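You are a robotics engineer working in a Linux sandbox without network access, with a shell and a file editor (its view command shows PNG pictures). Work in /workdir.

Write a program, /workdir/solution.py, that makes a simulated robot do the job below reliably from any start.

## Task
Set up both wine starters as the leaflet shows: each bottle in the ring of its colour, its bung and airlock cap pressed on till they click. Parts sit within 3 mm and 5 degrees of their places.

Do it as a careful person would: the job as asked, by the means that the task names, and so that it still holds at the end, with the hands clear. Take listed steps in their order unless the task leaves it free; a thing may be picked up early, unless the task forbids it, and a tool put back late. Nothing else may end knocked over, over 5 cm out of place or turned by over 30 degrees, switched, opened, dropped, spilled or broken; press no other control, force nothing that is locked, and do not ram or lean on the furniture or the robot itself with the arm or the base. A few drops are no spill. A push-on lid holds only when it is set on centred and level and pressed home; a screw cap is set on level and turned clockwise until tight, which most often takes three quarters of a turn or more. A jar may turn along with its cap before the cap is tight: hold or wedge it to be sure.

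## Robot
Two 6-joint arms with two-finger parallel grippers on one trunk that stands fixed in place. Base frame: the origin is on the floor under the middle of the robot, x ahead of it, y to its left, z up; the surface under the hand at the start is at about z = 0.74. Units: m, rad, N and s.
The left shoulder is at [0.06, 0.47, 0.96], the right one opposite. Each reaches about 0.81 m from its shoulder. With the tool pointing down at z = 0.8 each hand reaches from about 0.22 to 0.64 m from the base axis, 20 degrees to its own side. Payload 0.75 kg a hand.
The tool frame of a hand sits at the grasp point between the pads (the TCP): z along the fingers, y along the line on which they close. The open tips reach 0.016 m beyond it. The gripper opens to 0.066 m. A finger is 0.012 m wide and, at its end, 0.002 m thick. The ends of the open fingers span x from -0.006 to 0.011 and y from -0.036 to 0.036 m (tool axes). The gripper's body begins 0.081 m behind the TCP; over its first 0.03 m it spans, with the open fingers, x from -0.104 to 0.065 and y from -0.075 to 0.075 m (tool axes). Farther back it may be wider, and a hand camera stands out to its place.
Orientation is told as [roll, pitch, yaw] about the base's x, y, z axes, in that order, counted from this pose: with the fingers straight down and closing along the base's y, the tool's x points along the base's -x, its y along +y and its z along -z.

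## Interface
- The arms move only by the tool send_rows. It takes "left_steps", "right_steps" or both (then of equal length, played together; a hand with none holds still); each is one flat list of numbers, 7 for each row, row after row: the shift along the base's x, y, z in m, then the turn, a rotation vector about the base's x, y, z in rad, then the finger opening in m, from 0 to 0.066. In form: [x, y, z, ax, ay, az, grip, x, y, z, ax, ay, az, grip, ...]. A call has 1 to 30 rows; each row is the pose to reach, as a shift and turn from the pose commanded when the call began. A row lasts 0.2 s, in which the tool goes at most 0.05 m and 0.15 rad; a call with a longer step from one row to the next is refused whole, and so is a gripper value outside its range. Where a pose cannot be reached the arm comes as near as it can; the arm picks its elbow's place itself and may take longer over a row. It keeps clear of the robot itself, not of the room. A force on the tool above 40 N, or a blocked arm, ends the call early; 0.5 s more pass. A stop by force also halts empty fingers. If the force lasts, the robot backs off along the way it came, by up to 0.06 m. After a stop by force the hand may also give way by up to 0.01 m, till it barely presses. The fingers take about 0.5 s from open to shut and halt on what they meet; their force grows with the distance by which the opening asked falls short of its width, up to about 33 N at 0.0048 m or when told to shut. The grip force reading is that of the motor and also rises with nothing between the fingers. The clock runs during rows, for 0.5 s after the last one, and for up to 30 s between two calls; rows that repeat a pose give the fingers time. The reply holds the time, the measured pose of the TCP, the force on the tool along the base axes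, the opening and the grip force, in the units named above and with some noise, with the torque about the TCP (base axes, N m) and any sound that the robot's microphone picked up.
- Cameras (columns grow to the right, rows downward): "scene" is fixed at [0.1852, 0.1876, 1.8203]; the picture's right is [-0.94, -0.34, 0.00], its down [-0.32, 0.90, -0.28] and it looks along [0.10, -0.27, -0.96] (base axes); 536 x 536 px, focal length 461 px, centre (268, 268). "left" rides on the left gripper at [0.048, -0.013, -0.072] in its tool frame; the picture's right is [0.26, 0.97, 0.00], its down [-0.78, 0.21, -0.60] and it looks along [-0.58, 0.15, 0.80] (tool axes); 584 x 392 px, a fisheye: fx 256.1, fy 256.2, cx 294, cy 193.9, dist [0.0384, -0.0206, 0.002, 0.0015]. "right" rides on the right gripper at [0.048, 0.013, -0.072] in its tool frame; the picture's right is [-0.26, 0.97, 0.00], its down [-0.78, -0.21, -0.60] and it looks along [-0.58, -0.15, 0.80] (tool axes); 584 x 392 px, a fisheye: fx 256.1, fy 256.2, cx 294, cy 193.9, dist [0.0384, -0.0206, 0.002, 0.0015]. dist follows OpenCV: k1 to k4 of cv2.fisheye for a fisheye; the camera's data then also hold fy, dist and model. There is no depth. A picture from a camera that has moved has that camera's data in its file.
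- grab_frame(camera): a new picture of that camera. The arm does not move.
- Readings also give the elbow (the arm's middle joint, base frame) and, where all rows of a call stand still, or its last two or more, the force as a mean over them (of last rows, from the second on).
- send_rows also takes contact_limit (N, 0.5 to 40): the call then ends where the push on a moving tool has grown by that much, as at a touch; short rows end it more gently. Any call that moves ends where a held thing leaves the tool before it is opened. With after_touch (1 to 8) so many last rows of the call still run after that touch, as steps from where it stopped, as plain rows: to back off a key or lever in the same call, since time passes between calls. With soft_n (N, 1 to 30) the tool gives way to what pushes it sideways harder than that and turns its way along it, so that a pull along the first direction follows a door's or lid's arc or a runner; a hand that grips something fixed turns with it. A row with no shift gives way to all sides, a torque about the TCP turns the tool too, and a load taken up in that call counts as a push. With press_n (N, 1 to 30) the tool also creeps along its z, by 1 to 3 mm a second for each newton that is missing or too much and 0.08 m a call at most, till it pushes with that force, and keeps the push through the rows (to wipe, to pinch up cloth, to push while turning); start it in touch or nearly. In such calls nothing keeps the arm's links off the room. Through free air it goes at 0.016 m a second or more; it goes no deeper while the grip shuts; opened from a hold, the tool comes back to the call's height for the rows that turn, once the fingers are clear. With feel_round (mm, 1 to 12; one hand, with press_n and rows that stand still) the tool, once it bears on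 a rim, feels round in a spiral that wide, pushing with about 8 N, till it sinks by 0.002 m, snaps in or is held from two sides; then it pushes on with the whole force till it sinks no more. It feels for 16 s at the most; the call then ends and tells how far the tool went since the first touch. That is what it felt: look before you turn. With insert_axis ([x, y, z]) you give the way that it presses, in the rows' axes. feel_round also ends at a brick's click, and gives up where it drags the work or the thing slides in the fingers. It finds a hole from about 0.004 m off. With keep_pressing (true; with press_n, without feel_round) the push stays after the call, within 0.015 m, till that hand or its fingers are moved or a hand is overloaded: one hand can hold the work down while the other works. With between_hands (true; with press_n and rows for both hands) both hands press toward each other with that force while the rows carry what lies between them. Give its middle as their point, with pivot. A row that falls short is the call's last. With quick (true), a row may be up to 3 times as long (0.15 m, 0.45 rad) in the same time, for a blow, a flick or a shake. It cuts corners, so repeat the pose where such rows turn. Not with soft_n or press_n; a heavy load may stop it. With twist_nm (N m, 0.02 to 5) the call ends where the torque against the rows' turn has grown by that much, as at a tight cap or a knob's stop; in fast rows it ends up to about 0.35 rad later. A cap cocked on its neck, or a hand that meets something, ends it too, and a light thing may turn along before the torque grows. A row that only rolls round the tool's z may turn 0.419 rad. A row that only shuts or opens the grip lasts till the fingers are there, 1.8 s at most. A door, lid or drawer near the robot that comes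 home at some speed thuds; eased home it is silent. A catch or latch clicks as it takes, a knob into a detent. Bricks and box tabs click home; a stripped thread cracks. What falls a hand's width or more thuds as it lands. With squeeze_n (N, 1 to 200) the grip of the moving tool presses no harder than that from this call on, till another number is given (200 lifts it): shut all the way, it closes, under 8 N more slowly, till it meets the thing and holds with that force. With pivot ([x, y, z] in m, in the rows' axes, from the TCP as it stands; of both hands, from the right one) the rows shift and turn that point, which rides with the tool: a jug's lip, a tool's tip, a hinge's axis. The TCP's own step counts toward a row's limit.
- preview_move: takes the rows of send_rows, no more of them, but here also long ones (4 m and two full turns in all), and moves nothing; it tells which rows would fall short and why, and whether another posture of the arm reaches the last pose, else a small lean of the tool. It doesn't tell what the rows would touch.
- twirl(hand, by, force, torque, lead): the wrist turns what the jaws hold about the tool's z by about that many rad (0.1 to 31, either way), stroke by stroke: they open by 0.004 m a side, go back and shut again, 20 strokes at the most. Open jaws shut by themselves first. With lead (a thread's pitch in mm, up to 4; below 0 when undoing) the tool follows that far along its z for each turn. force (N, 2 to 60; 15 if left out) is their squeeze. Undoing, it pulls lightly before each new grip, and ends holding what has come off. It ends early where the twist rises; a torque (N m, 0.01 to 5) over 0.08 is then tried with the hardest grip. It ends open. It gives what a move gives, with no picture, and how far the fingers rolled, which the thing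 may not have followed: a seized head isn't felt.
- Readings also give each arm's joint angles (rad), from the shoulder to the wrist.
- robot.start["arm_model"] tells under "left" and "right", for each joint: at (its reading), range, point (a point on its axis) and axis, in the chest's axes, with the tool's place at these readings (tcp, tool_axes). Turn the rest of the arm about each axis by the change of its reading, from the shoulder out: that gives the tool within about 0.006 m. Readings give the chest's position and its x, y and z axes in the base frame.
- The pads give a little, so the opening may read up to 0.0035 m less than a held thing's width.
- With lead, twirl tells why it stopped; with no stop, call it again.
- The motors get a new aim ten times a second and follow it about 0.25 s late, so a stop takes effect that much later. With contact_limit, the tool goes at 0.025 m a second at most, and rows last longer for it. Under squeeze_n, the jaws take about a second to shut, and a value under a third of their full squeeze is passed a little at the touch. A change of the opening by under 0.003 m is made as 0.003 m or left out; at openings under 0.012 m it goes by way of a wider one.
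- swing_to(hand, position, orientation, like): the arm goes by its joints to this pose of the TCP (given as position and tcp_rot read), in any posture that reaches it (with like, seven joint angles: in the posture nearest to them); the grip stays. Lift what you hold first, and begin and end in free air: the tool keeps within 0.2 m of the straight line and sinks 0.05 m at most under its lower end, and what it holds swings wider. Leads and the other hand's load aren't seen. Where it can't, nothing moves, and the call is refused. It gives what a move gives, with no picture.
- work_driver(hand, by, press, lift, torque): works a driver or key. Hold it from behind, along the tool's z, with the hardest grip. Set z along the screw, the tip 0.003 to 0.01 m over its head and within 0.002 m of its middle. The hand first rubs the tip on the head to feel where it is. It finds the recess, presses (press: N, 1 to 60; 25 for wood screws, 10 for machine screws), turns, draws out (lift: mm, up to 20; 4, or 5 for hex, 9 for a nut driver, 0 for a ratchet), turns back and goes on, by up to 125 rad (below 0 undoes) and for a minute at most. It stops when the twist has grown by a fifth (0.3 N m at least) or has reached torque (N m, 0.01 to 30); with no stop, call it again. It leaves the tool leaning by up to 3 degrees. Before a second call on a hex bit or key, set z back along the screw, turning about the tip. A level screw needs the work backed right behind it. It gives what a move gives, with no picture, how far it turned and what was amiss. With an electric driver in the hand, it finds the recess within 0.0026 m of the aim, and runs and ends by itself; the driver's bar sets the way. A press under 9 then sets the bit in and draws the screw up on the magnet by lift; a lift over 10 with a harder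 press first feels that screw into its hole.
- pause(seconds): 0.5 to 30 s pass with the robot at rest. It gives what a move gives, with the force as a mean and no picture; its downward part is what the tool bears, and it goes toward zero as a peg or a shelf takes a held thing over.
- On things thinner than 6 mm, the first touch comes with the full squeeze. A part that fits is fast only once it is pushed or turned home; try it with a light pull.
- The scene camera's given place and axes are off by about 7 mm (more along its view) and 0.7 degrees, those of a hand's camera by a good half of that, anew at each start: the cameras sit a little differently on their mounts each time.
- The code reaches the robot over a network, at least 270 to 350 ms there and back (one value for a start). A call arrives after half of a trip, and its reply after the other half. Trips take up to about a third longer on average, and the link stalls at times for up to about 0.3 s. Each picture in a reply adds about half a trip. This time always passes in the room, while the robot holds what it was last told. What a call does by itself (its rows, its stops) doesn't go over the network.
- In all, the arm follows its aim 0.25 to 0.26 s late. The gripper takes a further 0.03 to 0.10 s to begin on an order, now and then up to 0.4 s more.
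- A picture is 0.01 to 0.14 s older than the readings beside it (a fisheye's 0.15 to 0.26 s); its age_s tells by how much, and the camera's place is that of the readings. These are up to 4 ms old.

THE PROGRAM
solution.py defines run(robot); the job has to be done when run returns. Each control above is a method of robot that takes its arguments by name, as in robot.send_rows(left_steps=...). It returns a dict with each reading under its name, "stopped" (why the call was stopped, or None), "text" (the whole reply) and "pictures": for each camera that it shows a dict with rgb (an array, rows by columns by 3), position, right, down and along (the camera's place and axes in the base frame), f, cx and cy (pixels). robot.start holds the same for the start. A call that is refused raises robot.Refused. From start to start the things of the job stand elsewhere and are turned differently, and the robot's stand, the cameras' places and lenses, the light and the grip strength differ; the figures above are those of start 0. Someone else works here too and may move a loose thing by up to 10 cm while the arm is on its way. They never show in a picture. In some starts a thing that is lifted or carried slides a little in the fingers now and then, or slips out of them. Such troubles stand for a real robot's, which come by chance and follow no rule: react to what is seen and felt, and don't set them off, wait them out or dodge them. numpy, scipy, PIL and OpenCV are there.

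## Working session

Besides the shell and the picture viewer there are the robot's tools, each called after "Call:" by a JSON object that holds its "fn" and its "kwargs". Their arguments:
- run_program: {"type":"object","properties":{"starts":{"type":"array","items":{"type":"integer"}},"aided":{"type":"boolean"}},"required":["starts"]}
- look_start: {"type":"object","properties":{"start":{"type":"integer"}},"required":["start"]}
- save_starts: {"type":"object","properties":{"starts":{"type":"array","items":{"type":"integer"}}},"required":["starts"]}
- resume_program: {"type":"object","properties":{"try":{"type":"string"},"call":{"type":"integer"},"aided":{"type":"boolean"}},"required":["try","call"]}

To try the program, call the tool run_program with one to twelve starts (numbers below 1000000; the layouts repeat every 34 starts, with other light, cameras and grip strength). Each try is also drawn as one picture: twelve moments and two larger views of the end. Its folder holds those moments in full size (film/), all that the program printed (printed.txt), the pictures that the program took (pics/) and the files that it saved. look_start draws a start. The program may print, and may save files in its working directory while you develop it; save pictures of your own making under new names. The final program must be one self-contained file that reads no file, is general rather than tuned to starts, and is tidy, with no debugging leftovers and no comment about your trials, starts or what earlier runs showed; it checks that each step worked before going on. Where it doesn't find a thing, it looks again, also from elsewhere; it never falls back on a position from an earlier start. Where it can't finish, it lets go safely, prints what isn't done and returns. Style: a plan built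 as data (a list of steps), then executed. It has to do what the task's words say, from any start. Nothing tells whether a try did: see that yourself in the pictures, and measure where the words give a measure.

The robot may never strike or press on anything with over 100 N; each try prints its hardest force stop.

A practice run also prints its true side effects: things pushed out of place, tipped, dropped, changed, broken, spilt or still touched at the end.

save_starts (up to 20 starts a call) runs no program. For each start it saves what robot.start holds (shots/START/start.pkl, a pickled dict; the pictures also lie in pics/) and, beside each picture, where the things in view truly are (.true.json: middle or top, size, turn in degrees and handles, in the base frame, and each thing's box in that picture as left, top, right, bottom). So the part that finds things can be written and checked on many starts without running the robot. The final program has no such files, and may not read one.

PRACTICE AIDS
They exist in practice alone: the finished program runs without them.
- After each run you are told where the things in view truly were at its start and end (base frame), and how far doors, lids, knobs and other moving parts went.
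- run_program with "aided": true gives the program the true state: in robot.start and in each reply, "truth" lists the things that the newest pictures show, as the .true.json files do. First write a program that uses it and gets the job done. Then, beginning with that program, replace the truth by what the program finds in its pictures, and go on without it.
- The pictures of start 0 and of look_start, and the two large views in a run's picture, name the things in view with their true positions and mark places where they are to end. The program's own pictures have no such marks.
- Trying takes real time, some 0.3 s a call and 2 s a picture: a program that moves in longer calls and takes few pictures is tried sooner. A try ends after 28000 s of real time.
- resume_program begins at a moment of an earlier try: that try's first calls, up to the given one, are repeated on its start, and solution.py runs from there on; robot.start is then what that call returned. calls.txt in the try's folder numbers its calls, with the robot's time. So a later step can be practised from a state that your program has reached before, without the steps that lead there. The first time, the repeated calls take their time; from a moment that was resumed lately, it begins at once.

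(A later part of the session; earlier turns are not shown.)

```bash
cd /workdir && cat src/70_plan.py && cat src/45_world.py
```

```text
# ---------------------------------------------------------------- the plan

@dataclass(frozen=True)
class Step:
    """A part that is to be seated on what stands in the ring of a colour."""
    part: str
    ring: str

    def done(self, world):
        return any(thing.name == self.part for thing in world.stacks[self.ring])

    def __str__(self):
        return f"{self.part} at the {self.ring} ring"


PLAN = [
    Step("plum bottle", "purple"), Step("apple bottle", "yellow"),
    Step("bung", "purple"), Step("bung", "yellow"),
    Step("airlock", "purple"), Step("airlock", "yellow"),
    Step("bell", "purple"), Step("bell", "yellow"),
    Step("cap", "purple"), Step("cap", "yellow"),
]
TRIES = 12  # for each step


def run(controls):
    worker, tries, sure = Worker(controls), Counter(), False

    def undone():
        return [step for step in PLAN if not step.done(worker.world)]

    while undone() and tries[undone()[0]] < TRIES:
        step = undone()[0]
        worker.variety = min(tries[step] / 3, 1)
        tries[step] += 1
        try:
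            if not sure:
                worker.survey()
                sure = True
            if step == undone()[0]:
                worker.advance(step.part, worker.world.stacks[step.ring])
        except (Trouble, controls.Refused) as trouble:
            print(f"Trouble with the {step}: {trouble}")
            sure = False
    for _ in range(3):
        try:
            worker.withdraw()
            break
        except (Trouble, controls.Refused) as trouble:
            print(f"Trouble in clearing the hands: {trouble}")
    print("Not done: " + "; ".join(map(str, undone())) if undone() else "Both wine starters are set up.")
# ---------------------------------------------------------------- what stands where

@dataclass(frozen=True)
class Fitting:
    """How a part is held and seated. Heights are of its foot over the foot of the thing below."""
    count: int
    grip: float  # the height on the part at which the pads take it
    width: float  # its width there
    rim: float  # where it meets the rim of its seat
    home: float  # where it ends
    play: float  # how near to the middle it is brought before it is put in
    force: float  # the hardest push that it gets
    squeeze: float = LIGHT_GRIP  # the grip in which it is carried
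    pitch: float = 35  # the best angle between the fingers and its axis, in degrees
    lower: float = 0.0  # how far down slanting fingers take it, so that their camera sees the seat
    swing: float = 4 * DEG  # by how much a single look may turn it in the grip
    clicks: bool = False
    drop: float = 0.0  # how far above home it is let go
    weight: float = 0.0
    slack: float = 3.5 * MM  # how far from home it may appear to be


BOTTLE = Fitting(1, 138 * MM, 39 * MM, 18 * MM, 0.0, 1.0 * MM, 6, squeeze=FULL_GRIP, pitch=18, weight=4.8, slack=5 * MM)
FITTINGS = {
    "plum bottle": BOTTLE,
    "apple bottle": BOTTLE,
    "bung": Fitting(2, 26 * MM, 36 * MM, 158 * MM, 142 * MM, 0.8 * MM, 34, clicks=True),
    "airlock": Fitting(2, 56 * MM, 34 * MM, 29 * MM, 5 * MM, 0.7 * MM, 6, pitch=30, lower=13 * MM),
    "bell": Fitting(2, 27 * MM, 22 * MM, 78 * MM, 35 * MM, 0.5 * MM, 0, swing=0.4 * DEG, drop=27 * MM),
    "cap": Fitting(2, 10 * MM, 43 * MM, 78 * MM, 69 * MM, 0.6 * MM, 34, squeeze=FULL_GRIP, clicks=True),
}
BORES = {"bell": 8.4, "cap": 17.8}  # the radius of the open end, in millimetres
PLATFORM = Block(Pose(np.array([-0.13, 0, 0])), box_faces(0.6, 1.3, 0.85))


def home_pose(name, seat):
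    return seat.pose @ Pose(FITTINGS[name].home * UP)


def top_of(stack):
    """The thing in a stack that takes the next part."""
    return next(thing for thing in reversed(stack) if thing.name != "bell")


def next_for(stack):
    """The name of the part that a stack needs next, or None."""
    bottle = next(name for name, colour in BANDS.items() if stack[0].name.startswith(colour))
    return (bottle, "bung", "airlock", "bell", "cap", None)[len(stack) - 1]


def at_home(part, seat):
    proper = Thing(part.name, home_pose(part.name, seat))
    near = norm(part.middle - proper.middle) < FITTINGS[part.name].slack
    return near and angle_between(part.pose.axis, proper.pose.axis) < 4 * DEG


def entered(part, stack):
    """Whether a part is the one that a stack needs and has its foot in the seat."""
    foot = top_of(stack).pose.inverse() @ part.pose.p
    return part.name == next_for(stack) and norm(level(foot)) < 5 * MM and foot[2] < FITTINGS[part.name].rim - 2 * MM


def colours_round(thing, view, radii, heights, angles):
    """The colours at points of a thing, given in millimetres, by radius, height and angle."""
    radius, height, angle = grid(radii, heights, angles).T
    points = thing.pose @ (MM * np.column_stack([radius * np.cos(angle), radius * np.sin(angle), height]))
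    return view.colours(view.project(points)[None]).reshape(len(radii), len(heights), len(angles), 3)


def bell_shows(airlock, view):
    """Whether a view from above has the top of a bell round the tube. That is about as light as the
    rim and of one colour, while the floor of an empty airlock is darker and reddish in patches."""
    bell, angles = Thing("bell", home_pose("bell", airlock)), np.arange(36) * 10 * DEG
    red, green, blue = colours_round(bell, view, (2, 4, 6, 7, 8), [bell.height / MM], angles).T
    rim = colours_round(airlock, view, [16], [airlock.height / MM], angles)[..., 1]
    redness = (red - green) / (red + green + blue)
    return np.median(green) / np.median(rim) - 20 * np.abs(redness - np.median(redness)).mean() > 0.65


def wrong_way_round(part, view):
    """Whether a bell or a cap, whose outline is alike at both ends, is end for end to its pose.
    The open end has a dark inside, and the side has a groove near the closed end."""
    if part.name not in BORES:
        return False
    bore, height = BORES[part.name], part.height / MM
    eye = unit(part.pose.inverse() @ view.pose.p - part.height / 2 * UP)
    near_side, far_side = bearing(eye) + np.arange(-40, 41, 5) * DEG, bearing(eye) + np.arange(70, 291, 10) * DEG

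    def groove(heights):
        light = colours_round(part, view, [part.radius / MM], heights, near_side)[0].mean((1, 2))
        return np.max(np.minimum(light[:-8], light[8:]) - light[4:-4])

    *inside, rim = colours_round(part, view, (bore - 1.6, bore - 4, bore + 1.3), [height * (eye[2] > 0)], far_side).sum(-1)
    hollow = max(0.86 - np.median(np.min(inside, axis=0) / rim), -0.04) * (abs(eye[2]) > 0.25)
    from_end = np.arange(0.5, 6, 0.3)
    return groove(from_end) - groove(height - from_end) + 0.7 * hollow * np.sign(eye[2]) > 0


def on_seat(thing, spread, tilt):
    """The freedom of a thing in a ring or on another part."""
    return freedom([spread] * 3, [tilt, tilt, 0], thing.middle)


class World:
    """The loose parts, the obstacles, and each ring with the parts that are seated on it."""

    def __init__(self):
        self.stacks = {colour: [] for colour in BANDS.values()}
        self.loose, self.board, self.furniture, self.bare = [], None, [], None

    @property
    def things(self):
        return [thing for stack in self.stacks.values() for thing in stack] + self.loose

    def obstacles(self, *excepted):
        everything = (*self.things, PLATFORM, self.board, *self.furniture)
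        return [each for each in everything if each is not None and each not in excepted]

    def missing(self, name):
        return FITTINGS[name].count - sum(thing.name == name for thing in self.things)

    def take_stock(self, views):
        """Find everything anew. What was seated stays so while it is seen in its place."""
        table, fresh = TableMap(views), World()
        fresh.furniture = [*find_furniture(table), *find_walls(views)]
        fresh.bare = over_disc(table.layer("table", 0), 0.04)
        rings = [ring for colour in self.stacks for ring in fresh.find(colour + " ring", 1, table, views, 0.55)]
        if len(rings) < 2 or abs(norm(rings[0].pose.p - rings[1].pose.p) - 0.14) > 0.012:
            raise Trouble("the board is not to be seen")
        first, second = (ring.pose.p for ring in rings)
        board = Pose(np.r_[(first + second)[:2] / 2, TABLE], about_z(bearing(second - first)))
        fresh.board = Block(board, box_faces(0.27, 0.12, BOARD_TOP - TABLE))
        for ring, (colour, stack) in zip(rings, self.stacks.items()):
            fresh.stacks[colour] = standing(ring, len(stack), views)
        for name in FITTINGS:
            fresh.loose += fresh.find(name, fresh.missing(name), table, views)
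        for stack in fresh.stacks.values():
            fresh.look_on_top(stack, views)
        return fresh

    def find(self, name, count, table, views, least=1):
        """Up to so many things of a name, those that show best."""
        found = []
        for poses in candidates(name, table) if count else ():
            place = level(Thing(name, poses[0]).middle) + TABLE * UP
            on_board = self.board is None or self.board.distance(place + 7 * MM * UP) < 0
            rise = on_board * (BOARD_TOP - TABLE) * UP
            place, poses = place + rise, [pose.shifted(rise) for pose in poses]
            near = nearest_views(place, views, self.furniture)
            certain = [thing for shown, thing in found if shown > CERTAIN]
            free = all(other.distance(place + [3 * MM * UP, 30 * MM * UP]).min() > 6 * MM
                       for other in (*self.things, *self.furniture, *certain))
            if len(certain) < count and free and len(near) > 1:
                shown, thing = identify(name, poses, lambda thing: on_table(thing, 5 * MM), near, self.things)
                rivals = [pair for pair in found if norm(pair[1].middle - thing.middle) < 2 * thing.radius]
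                if shown > max([least, *(other for other, _ in rivals)]):
                    found = [pair for pair in found if pair not in rivals] + [(shown, thing)]
        return [thing for _, thing in sorted(found, key=lambda pair: -pair[0])[:count]]

    def look_on_top(self, stack, views):
        """Look for a missing part on the stack that needs it, where it may have come to rest."""
        name, seat = next_for(stack), top_of(stack)
        if name and self.missing(name):
            fitting = FITTINGS[name]
            poses = [seat.pose @ Pose(height * UP) for height in (fitting.home + fitting.drop, fitting.rim)]
            near = nearest_views(poses[0].p, views, count=7)
            shown, part = identify(name, poses, lambda part: on_seat(part, 3 * MM, 4 * DEG), near, self.things)
            if shown > 1:
                self.loose.append(part)

    def free_places(self):
        """Places on the bare table with room round them."""
        places = grid(MAP_X[::10], MAP_Y[::10], [TABLE])
        free = (self.bare[::10, ::10].ravel() > 0.6) & (np.abs(places[:, 0] - 0.42) < 0.19)
        for other in self.obstacles():
            free &= other.distance(places + 0.01 * UP) > 0.055
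        return places[free]


def standing(ring, length, views):
    """The stack of a length on a ring, less those parts at its top that the views do not show."""
    stack = [ring]
    while len(stack) < length:
        stack.append(Thing(next_for(stack), home_pose(next_for(stack), top_of(stack))))
    column, top = stack[1:], top_of(stack)
    if column:
        near, motions = nearest_views(top.middle, views, count=7), on_seat(column[0], 2 * MM, 0.4 * DEG)
        move(column, search(column, motions, near, stack))
        fit([(column, motions)], near, stack)
        if showing(top, near, stack) < 0.6:
            return standing(ring, stack.index(top), views)
    return stack
```

Call:
{"fn": "run_program", "kwargs": {"starts": [102,103,104,105,106,107,108,109,110,111]}}

```text
start 102: the program ran to its end; ended at 1113 s after 601 calls; force stops 0; side effects: none; picture: runs/044_start102/film.png
truly, at the start (base frame, m): bottle board middle [0.399, -0.058, 0.756], turned 28.0 degrees; plum starter bottle middle [0.449, 0.349, 0.819], turned 39.0 degrees; airlock middle [0.286, -0.234, 0.779], turned -111.0 degrees; airlock bell middle [0.464, 0.117, 0.755], turned 177.0 degrees; apple starter bottle middle [0.409, 0.231, 0.819], turned -175.0 degrees; airlock middle [0.464, -0.456, 0.758], turned 16.0 degrees; airlock bell middle [0.345, -0.317, 0.755], turned -178.0 degrees; bored bung middle [0.233, 0.11, 0.754], turned 120.0 degrees; airlock cap middle [0.269, -0.4, 0.746], turned -110.0 degrees; bored bung middle [0.606, 0.184, 0.754], turned 100.0 degrees; airlock cap middle [0.625, -0.126, 0.746], turned 101.0 degrees; drilled block middle [0.45, -0.309, 0.754], turned -76.0 degrees
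truly, at the end (base frame, m): bottle board middle [0.4, -0.058, 0.756], turned 28.0 degrees; plum starter bottle middle [0.337, -0.088, 0.833], turned -1.0 degrees; airlock middle [0.46, -0.021, 0.94], turned 169.0 degrees; airlock bell middle [0.461, -0.021, 0.951], turned -123.0 degrees; apple starter bottle middle [0.46, -0.021, 0.833], turned 176.0 degrees; airlock middle [0.338, -0.089, 0.94], turned 106.0 degrees; airlock bell middle [0.337, -0.092, 0.951], turned -51.0 degrees; bored bung middle [0.337, -0.088, 0.911], turned -119.0 degrees; airlock cap middle [0.338, -0.089, 0.977], turned 31.0 degrees; bored bung middle [0.46, -0.021, 0.911], turned 97.0 degrees; airlock cap middle [0.461, -0.021, 0.976], turned 102.0 degrees; drilled block middle [0.45, -0.309, 0.754], turned -76.0 degrees
Both wine starters are set up.

start 103: the program ran to its end; ended at 1303 s after 690 calls; force stops 0; side effects: none; picture: runs/044_start103/film.png
truly, at the start (base frame, m): bottle board middle [0.515, -0.031, 0.756], turned -110.0 degrees; plum starter bottle middle [0.42, 0.267, 0.819], turned -11.0 degrees; airlock middle [0.402, -0.28, 0.779], turned 32.0 degrees; airlock bell middle [0.286, -0.017, 0.755], turned 49.0 degrees; apple starter bottle middle [0.498, 0.403, 0.819], turned 25.0 degrees; airlock middle [0.238, -0.406, 0.779], turned 42.0 degrees; airlock bell middle [0.267, -0.077, 0.755], turned 79.0 degrees; bored bung middle [0.435, 0.169, 0.754], turned -88.0 degrees; airlock cap middle [0.253, -0.144, 0.746], turned 91.0 degrees; bored bung middle [0.328, 0.206, 0.754], turned 88.0 degrees; airlock cap middle [0.633, -0.305, 0.746], turned 149.0 degrees; drilled block middle [0.485, -0.275, 0.754], turned -90.0 degrees
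truly, at the end (base frame, m): bottle board middle [0.516, -0.031, 0.756], turned -110.0 degrees; plum starter bottle middle [0.545, 0.034, 0.833], turned 8.0 degrees; airlock middle [0.546, 0.033, 0.94], turned 110.0 degrees; airlock bell middle [0.548, 0.033, 0.951], turned 137.0 degrees; apple starter bottle middle [0.496, -0.099, 0.833], turned 95.0 degrees; airlock middle [0.496, -0.098, 0.94], turned -58.0 degrees; airlock bell middle [0.497, -0.099, 0.951], turned -50.0 degrees; bored bung middle [0.496, -0.099, 0.91], turned -18.0 degrees; airlock cap middle [0.546, 0.033, 0.976], turned 152.0 degrees; bored bung middle [0.545, 0.034, 0.911], turned -146.0 degrees; airlock cap middle [0.496, -0.098, 0.976], turned -151.0 degrees
Trouble with the bell at the yellow ring: the bell is not where it was
Both wine starters are set up.

start 104: the program ran to its end; ended at 1155 s after 634 calls; force stops 0; side effects: none; picture: runs/044_start104/film.png
truly, at the start (base frame, m): bottle board middle [0.45, -0.039, 0.756], turned -90.0 degrees; plum starter bottle middle [0.576, -0.048, 0.819], turned -46.0 degrees; airlock middle [0.384, -0.244, 0.779], turned -25.0 degrees; airlock bell middle [0.295, -0.277, 0.755], turned -5.0 degrees; apple starter bottle middle [0.414, 0.367, 0.819], turned -13.0 degrees; airlock middle [0.236, -0.252, 0.779], turned 113.0 degrees; airlock bell middle [0.277, -0.144, 0.755], turned 39.0 degrees; bored bung middle [0.603, 0.137, 0.754], turned -8.0 degrees; airlock cap middle [0.396, -0.359, 0.746], turned 20.0 degrees; bored bung middle [0.29, 0.129, 0.754], turned 67.0 degrees; airlock cap middle [0.41, -0.446, 0.746], turned 136.0 degrees; drilled block middle [0.485, -0.325, 0.754], turned -90.0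 degrees; mould end middle [0.395, 0.94, 0.766], turned -94.0 degrees
truly, at the end (base frame, m): bottle board middle [0.451, -0.039, 0.756], turned -90.0 degrees; plum starter bottle middle [0.455, 0.032, 0.833], turned -36.0 degrees; airlock middle [0.456, 0.031, 0.94], turned -106.0 degrees; airlock bell middle [0.454, -0.109, 0.951], turned -109.0 degrees; apple starter bottle middle [0.454, -0.109, 0.833], turned 45.0 degrees; airlock middle [0.453, -0.109, 0.94], turned 23.0 degrees; airlock bell middle [0.456, 0.031, 0.951], turned 79.0 degrees; bored bung middle [0.455, 0.032, 0.911], turned -2.0 degrees; airlock cap middle [0.456, 0.031, 0.976], turned 140.0 degrees; bored bung middle [0.454, -0.109, 0.91], turned 6.0 degrees; airlock cap middle [0.453, -0.109, 0.976], turned 47.0 degrees; drilled block middle [0.485, -0.325, 0.754], turned -90.0 degrees
Both wine starters are set up.

start 105: the program ran to its end; ended at 1767 s after 808 calls; force stops 0; side effects: none; picture: runs/044_start105/film.png
truly, at the start (base frame, m): bottle board middle [0.566, -0.005, 0.756], turned 88.0 degrees; plum starter bottle middle [0.696, 0.212, 0.819], turned 163.0 degrees; airlock middle [0.343, -0.149, 0.779], turned -41.0 degrees; airlock bell middle [0.663, -0.309, 0.755], turned 75.0 degrees; apple starter bottle middle [0.561, 0.22, 0.819], turned 157.0 degrees; airlock middle [0.362, -0.38, 0.779], turned 124.0 degrees; airlock bell middle [0.459, -0.313, 0.755], turned -145.0 degrees; bored bung middle [0.441, 0.269, 0.754], turned -127.0 degrees; airlock cap middle [0.458, -0.38, 0.746], turned -146.0 degrees; bored bung middle [0.368, 0.081, 0.754], turned 21.0 degrees; airlock cap middle [0.355, -0.027, 0.746], turned -166.0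 degrees; drilled block middle [0.585, -0.275, 0.754], turned -90.0 degrees
truly, at the end (base frame, m): bottle board middle [0.566, -0.005, 0.756], turned 88.0 degrees; plum starter bottle middle [0.561, -0.075, 0.833], turned 154.0 degrees; airlock middle [0.343, -0.149, 0.779], turned -41.0 degrees; airlock bell middle [0.663, -0.309, 0.755], turned 75.0 degrees; apple starter bottle middle [0.565, 0.065, 0.833], turned 128.0 degrees; airlock middle [0.362, -0.38, 0.779], turned 124.0 degrees; airlock bell middle [0.459, -0.313, 0.755], turned -145.0 degrees; bored bung middle [0.479, 0.223, 0.754], turned -155.0 degrees; airlock cap middle [0.458, -0.38, 0.746], turned -146.0 degrees; bored bung middle [0.561, -0.075, 0.911], turned 33.0 degrees; airlock cap middle [0.355, -0.027, 0.746], turned -166.0 degrees
Trouble with the apple bottle at the yellow ring: the left arm was stopped in row 7 (left hand): the held thing left the tool; the commanded pose is now the measured one
Trouble with the bung at the yellow ring: the left arm was stopped in row 9 (left hand): the held thing left the tool; the commanded pose is now the measured one
Trouble with the bung at the yellow ring: no bung is in sight and in reach
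Trouble with the bung at the yellow ring: no bung is in sight and in reach
Trouble with the bung at the yellow ring: no bung is in sight and in reach
Trouble with the bung at the yellow ring: no bung is in sight and in reach
Trouble with the bung at the yellow ring: no bung is in sight and in reach
Trouble with the bung at the yellow ring: no bung is in sight and in reach
Trouble with the bung at the yellow ring: no bung is in sight and in reach
Trouble with the bung at the yellow ring: no bung is in sight and in reach
Trouble with the bung at the yellow ring: no bung is in sight and in reach
Trouble with the bung at the yellow ring: no bung is in sight and in reach
Trouble with the bung at the yellow ring: no bung is in sight and in reach
Not done: bung at the yellow ring; airlock at the purple ring; airlock at the yellow ring; bell at the purple ring; bell at the yellow ring; cap at the purple ring; cap at the yellow ring

start 106: the program ran to its end; ended at 1137 s after 634 calls; force stops 0; side effects: none; picture: runs/044_start106/film.png
truly, at the start (base frame, m): bottle board middle [0.485, 0.014, 0.756], turned -88.0 degrees; plum starter bottle middle [0.495, 0.411, 0.819], turned -136.0 degrees; airlock middle [0.466, -0.269, 0.779], turned -82.0 degrees; airlock bell middle [0.567, -0.172, 0.755], turned 48.0 degrees; apple starter bottle middle [0.468, 0.255, 0.819], turned 155.0 degrees; airlock middle [0.451, -0.199, 0.779], turned 4.0 degrees; airlock bell middle [0.329, -0.089, 0.755], turned 82.0 degrees; bored bung middle [0.355, 0.168, 0.754], turned 50.0 degrees; airlock cap middle [0.641, -0.13, 0.746], turned -105.0 degrees; bored bung middle [0.34, 0.003, 0.754], turned 128.0 degrees; airlock cap middle [0.378, -0.254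, 0.746], turned -130.0 degrees; drilled block middle [0.535, -0.275, 0.754], turned -90.0 degrees
truly, at the end (base frame, m): bottle board middle [0.485, 0.014, 0.756], turned -87.0 degrees; plum starter bottle middle [0.487, 0.084, 0.833], turned -167.0 degrees; airlock middle [0.493, -0.054, 0.94], turned -33.0 degrees; airlock bell middle [0.493, -0.053, 0.951], turned 18.0 degrees; apple starter bottle middle [0.492, -0.055, 0.833], turned 46.0 degrees; airlock middle [0.488, 0.084, 0.94], turned 115.0 degrees; airlock bell middle [0.489, 0.083, 0.951], turned 81.0 degrees; bored bung middle [0.487, 0.084, 0.911], turned -72.0 degrees; airlock cap middle [0.493, -0.054, 0.976], turned -95.0 degrees; bored bung middle [0.492, -0.055, 0.911], turned 70.0 degrees; airlock cap middle [0.488, 0.083, 0.977], turned -17.0 degrees
Both wine starters are set up.

start 107: the program ran to its end; ended at 1262 s after 700 calls; force stops 0; side effects: none; picture: runs/044_start107/film.png
truly, at the start (base frame, m): bottle board middle [0.453, 0.029, 0.756], turned -89.0 degrees; plum starter bottle middle [0.368, 0.302, 0.819], turned 18.0 degrees; airlock middle [0.558, -0.121, 0.779], turned -160.0 degrees; airlock bell middle [0.302, -0.339, 0.755], turned -165.0 degrees; apple starter bottle middle [0.6, 0.017, 0.819], turned -158.0 degrees; airlock middle [0.428, -0.156, 0.779], turned 133.0 degrees; airlock bell middle [0.397, -0.316, 0.755], turned -112.0 degrees; bored bung middle [0.546, 0.264, 0.754], turned -89.0 degrees; airlock cap middle [0.318, -0.04, 0.746], turned 15.0 degrees; bored bung middle [0.29, 0.045, 0.754], turned 57.0 degrees; airlock cap middle [0.62, -0.193, 0.746], turned 48.0 degrees; drilled block middle [0.535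, -0.275, 0.754], turned -90.0 degrees
truly, at the end (base frame, m): bottle board middle [0.453, 0.029, 0.756], turned -89.0 degrees; plum starter bottle middle [0.456, 0.098, 0.833], turned -3.0 degrees; airlock middle [0.457, 0.098, 0.94], turned 169.0 degrees; airlock bell middle [0.461, -0.043, 0.951], turned 115.0 degrees; apple starter bottle middle [0.459, -0.041, 0.833], turned -137.0 degrees; airlock middle [0.459, -0.042, 0.94], turned -175.0 degrees; airlock bell middle [0.457, 0.099, 0.951], turned 178.0 degrees; bored bung middle [0.456, 0.098, 0.91], turned -40.0 degrees; airlock cap middle [0.457, 0.098, 0.976], turned 84.0 degrees; bored bung middle [0.459, -0.041, 0.911], turned 3.0 degrees; airlock cap middle [0.46, -0.042, 0.976], turned 98.0 degrees
Trouble with the bung at the yellow ring: the bung is not where it was
Both wine starters are set up.

start 108: the program ran to its end; ended at 1200 s after 652 calls; force stops 0; side effects: none; picture: runs/044_start108/film.png
truly, at the start (base frame, m): bottle board middle [0.521, -0.04, 0.756], turned 156.0 degrees; plum starter bottle middle [0.621, 0.196, 0.819], turned 126.0 degrees; airlock middle [0.609, -0.42, 0.783], turned -19.0 degrees; airlock bell middle [0.392, -0.197, 0.755], turned -63.0 degrees; apple starter bottle middle [0.387, 0.395, 0.819], turned -42.0 degrees; airlock middle [0.53, -0.216, 0.779], turned 142.0 degrees; airlock bell middle [0.317, -0.152, 0.755], turned -141.0 degrees; bored bung middle [0.426, 0.196, 0.754], turned -32.0 degrees; airlock cap middle [0.322, -0.066, 0.746], turned 16.0 degrees; bored bung middle [0.461, 0.132, 0.754], turned -5.0 degrees; airlock cap middle [0.468, -0.339, 0.746], turned 126.0 degrees; drilled block middle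 [0.576, -0.364, 0.754], turned -91.0 degrees
truly, at the end (base frame, m): bottle board middle [0.521, -0.041, 0.756], turned 156.0 degrees; plum starter bottle middle [0.583, -0.073, 0.833], turned 146.0 degrees; airlock middle [0.583, -0.073, 0.94], turned 36.0 degrees; airlock bell middle [0.584, -0.072, 0.951], turned -174.0 degrees; apple starter bottle middle [0.456, -0.016, 0.833], turned -53.0 degrees; airlock middle [0.455, -0.016, 0.94], turned -158.0 degrees; airlock bell middle [0.455, -0.016, 0.951], turned -20.0 degrees; bored bung middle [0.456, -0.016, 0.911], turned -155.0 degrees; airlock cap middle [0.455, -0.016, 0.976], turned 106.0 degrees; bored bung middle [0.583, -0.073, 0.911], turned 103.0 degrees; airlock cap middle [0.584, -0.073, 0.976], turned -104.0 degrees
Both wine starters are set up.

start 109: the program ran to its end; ended at 1197 s after 653 calls; force stops 0; side effects: none; picture: runs/044_start109/film.png
truly, at the start (base frame, m): bottle board middle [0.531, -0.026, 0.756], turned -112.0 degrees; plum starter bottle middle [0.335, 0.342, 0.819], turned -111.0 degrees; airlock middle [0.369, -0.014, 0.779], turned -31.0 degrees; airlock bell middle [0.402, -0.445, 0.755], turned -172.0 degrees; apple starter bottle middle [0.302, 0.066, 0.819], turned -174.0 degrees; airlock middle [0.58, -0.243, 0.779], turned -25.0 degrees; airlock bell middle [0.403, -0.232, 0.755], turned -180.0 degrees; bored bung middle [0.42, 0.196, 0.754], turned -94.0 degrees; airlock cap middle [0.352, -0.094, 0.746], turned -119.0 degrees; bored bung middle [0.632, 0.278, 0.754], turned -134.0 degrees; airlock cap middle [0.226, -0.119, 0.746], turned -163.0 degrees; drilled block middle [0.485, -0.275, 0.754], turned -90.0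 degrees
truly, at the end (base frame, m): bottle board middle [0.531, -0.027, 0.756], turned -112.0 degrees; plum starter bottle middle [0.561, 0.037, 0.833], turned 170.0 degrees; airlock middle [0.561, 0.037, 0.94], turned -53.0 degrees; airlock bell middle [0.51, -0.094, 0.951], turned -22.0 degrees; apple starter bottle middle [0.51, -0.094, 0.833], turned 156.0 degrees; airlock middle [0.51, -0.094, 0.94], turned 15.0 degrees; airlock bell middle [0.561, 0.036, 0.951], turned -100.0 degrees; bored bung middle [0.51, -0.094, 0.91], turned -34.0 degrees; airlock cap middle [0.561, 0.036, 0.976], turned -59.0 degrees; bored bung middle [0.561, 0.037, 0.911], turned 168.0 degrees; airlock cap middle [0.51, -0.094, 0.976], turned 47.0 degrees
Both wine starters are set up.

start 110: the program ran to its end; ended at 1161 s after 629 calls; force stops 0; side effects: none; picture: runs/044_start110/film.png
truly, at the start (base frame, m): bottle board middle [0.34, 0.018, 0.756], turned -94.0 degrees; plum starter bottle middle [0.531, 0.388, 0.819], turned -28.0 degrees; airlock middle [0.473, -0.145, 0.779], turned 73.0 degrees; airlock bell middle [0.264, -0.41, 0.755], turned 57.0 degrees; apple starter bottle middle [0.491, 0.212, 0.819], turned 163.0 degrees; airlock middle [0.485, 0.069, 0.779], turned -74.0 degrees; airlock bell middle [0.546, -0.426, 0.755], turned -66.0 degrees; bored bung middle [0.341, 0.264, 0.754], turned -4.0 degrees; airlock cap middle [0.263, -0.333, 0.746], turned 172.0 degrees; bored bung middle [0.214, 0.003, 0.754], turned -95.0 degrees; airlock cap middle [0.525, -0.262, 0.746], turned 149.0 degrees; drilled block middle [0.435, -0.275, 0.754], turned -90.0 degrees; starters leaflet middle [0.708, 0.068, 0.873], turned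 -97.0 degrees
truly, at the end (base frame, m): bottle board middle [0.34, 0.018, 0.756], turned -94.0 degrees; plum starter bottle middle [0.35, 0.087, 0.833], turned -76.0 degrees; airlock middle [0.34, -0.051, 0.94], turned 124.0 degrees; airlock bell middle [0.35, 0.084, 0.951], turned -2.0 degrees; apple starter bottle middle [0.34, -0.051, 0.833], turned 134.0 degrees; airlock middle [0.35, 0.087, 0.94], turned -51.0 degrees; airlock bell middle [0.341, -0.051, 0.951], turned 84.0 degrees; bored bung middle [0.35, 0.087, 0.911], turned 95.0 degrees; airlock cap middle [0.34, -0.05, 0.976], turned 101.0 degrees; bored bung middle [0.34, -0.051, 0.911], turned 133.0 degrees; airlock cap middle [0.35, 0.087, 0.976], turned 99.0 degrees; drilled block middle [0.435, -0.275, 0.754], turned -90.0 degrees
Both wine starters are set up.

start 111: the program ran to its end; ended at 1131 s after 617 calls; force stops 0; side effects: none; picture: runs/044_start111/film.png
truly, at the start (base frame, m): bottle board middle [0.494, -0.023, 0.756], turned -177.0 degrees; plum starter bottle middle [0.415, 0.187, 0.819], turned -122.0 degrees; airlock middle [0.271, -0.055, 0.779], turned 158.0 degrees; airlock bell middle [0.443, -0.386, 0.755], turned 53.0 degrees; apple starter bottle middle [0.348, 0.31, 0.819], turned 149.0 degrees; airlock middle [0.347, -0.309, 0.779], turned 75.0 degrees; airlock bell middle [0.493, -0.153, 0.755], turned -21.0 degrees; bored bung middle [0.281, 0.029, 0.754], turned 86.0 degrees; airlock cap middle [0.312, -0.411, 0.746], turned 88.0 degrees; bored bung middle [0.55, 0.101, 0.754], turned 38.0 degrees; airlock cap middle [0.338, -0.172, 0.746], turned -72.0 degrees; drilled block middle [0.485, -0.275, 0.754], turned -90.0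 degrees
truly, at the end (base frame, m): bottle board middle [0.495, -0.023, 0.756], turned -177.0 degrees; plum starter bottle middle [0.566, -0.024, 0.833], turned 133.0 degrees; airlock middle [0.567, -0.024, 0.94], turned 80.0 degrees; airlock bell middle [0.427, -0.031, 0.951], turned -28.0 degrees; apple starter bottle middle [0.426, -0.031, 0.833], turned 158.0 degrees; airlock middle [0.426, -0.031, 0.94], turned 6.0 degrees; airlock bell middle [0.567, -0.025, 0.951], turned -91.0 degrees; bored bung middle [0.426, -0.031, 0.91], turned 176.0 degrees; airlock cap middle [0.426, -0.031, 0.976], turned -141.0 degrees; bored bung middle [0.566, -0.024, 0.911], turned 58.0 degrees; airlock cap middle [0.567, -0.025, 0.977], turned 37.0 degrees
Both wine starters are set up.
```

```bash
cd /workdir && ls runs/044_start105 runs/044_start105/film | head -40 && ls runs/044_start105/pics | wc -l && tail -30 runs/044_start105/calls.txt | cut -c1-200
```

```text
runs/044_start105:
calls.txt
film
film.png
pics
printed.txt
solution.py

runs/044_start105/film:
00_0s.png
01_50s.png
02_86s.png
03_163s.png
04_263s.png
05_368s.png
06_572s.png
07_748s.png
08_962s.png
09_1218s.png
10_1434s.png
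11_1767s.png
488
779 1713.2 s pause
780 1713.6 s grab_frame
781 1718.2 s send_rows
782 1719.5 s pause
783 1719.8 s grab_frame
784 1721.5 s send_rows
785 1724.5 s send_rows
786 1725.9 s pause
787 1726.2 s grab_frame
788 1730.4 s send_rows
789 1731.8 s pause
790 1732.1 s grab_frame
791 1736.3 s send_rows
792 1737.7 s pause
793 1738.0 s grab_frame
794 1741.8 s send_rows
795 1743.2 s pause
796 1743.5 s grab_frame
797 1749.1 s send_rows
798 1750.5 s pause
799 1750.8 s grab_frame
800 1753.6 s send_rows
801 1754.9 s pause
802 1755.3 s grab_frame
803 1757.9 s send_rows
804 1759.2 s pause
805 1759.5 s grab_frame
806 1764.7 s send_rows
807 1766.0 s pause
808 1766.4 s grab_frame
```

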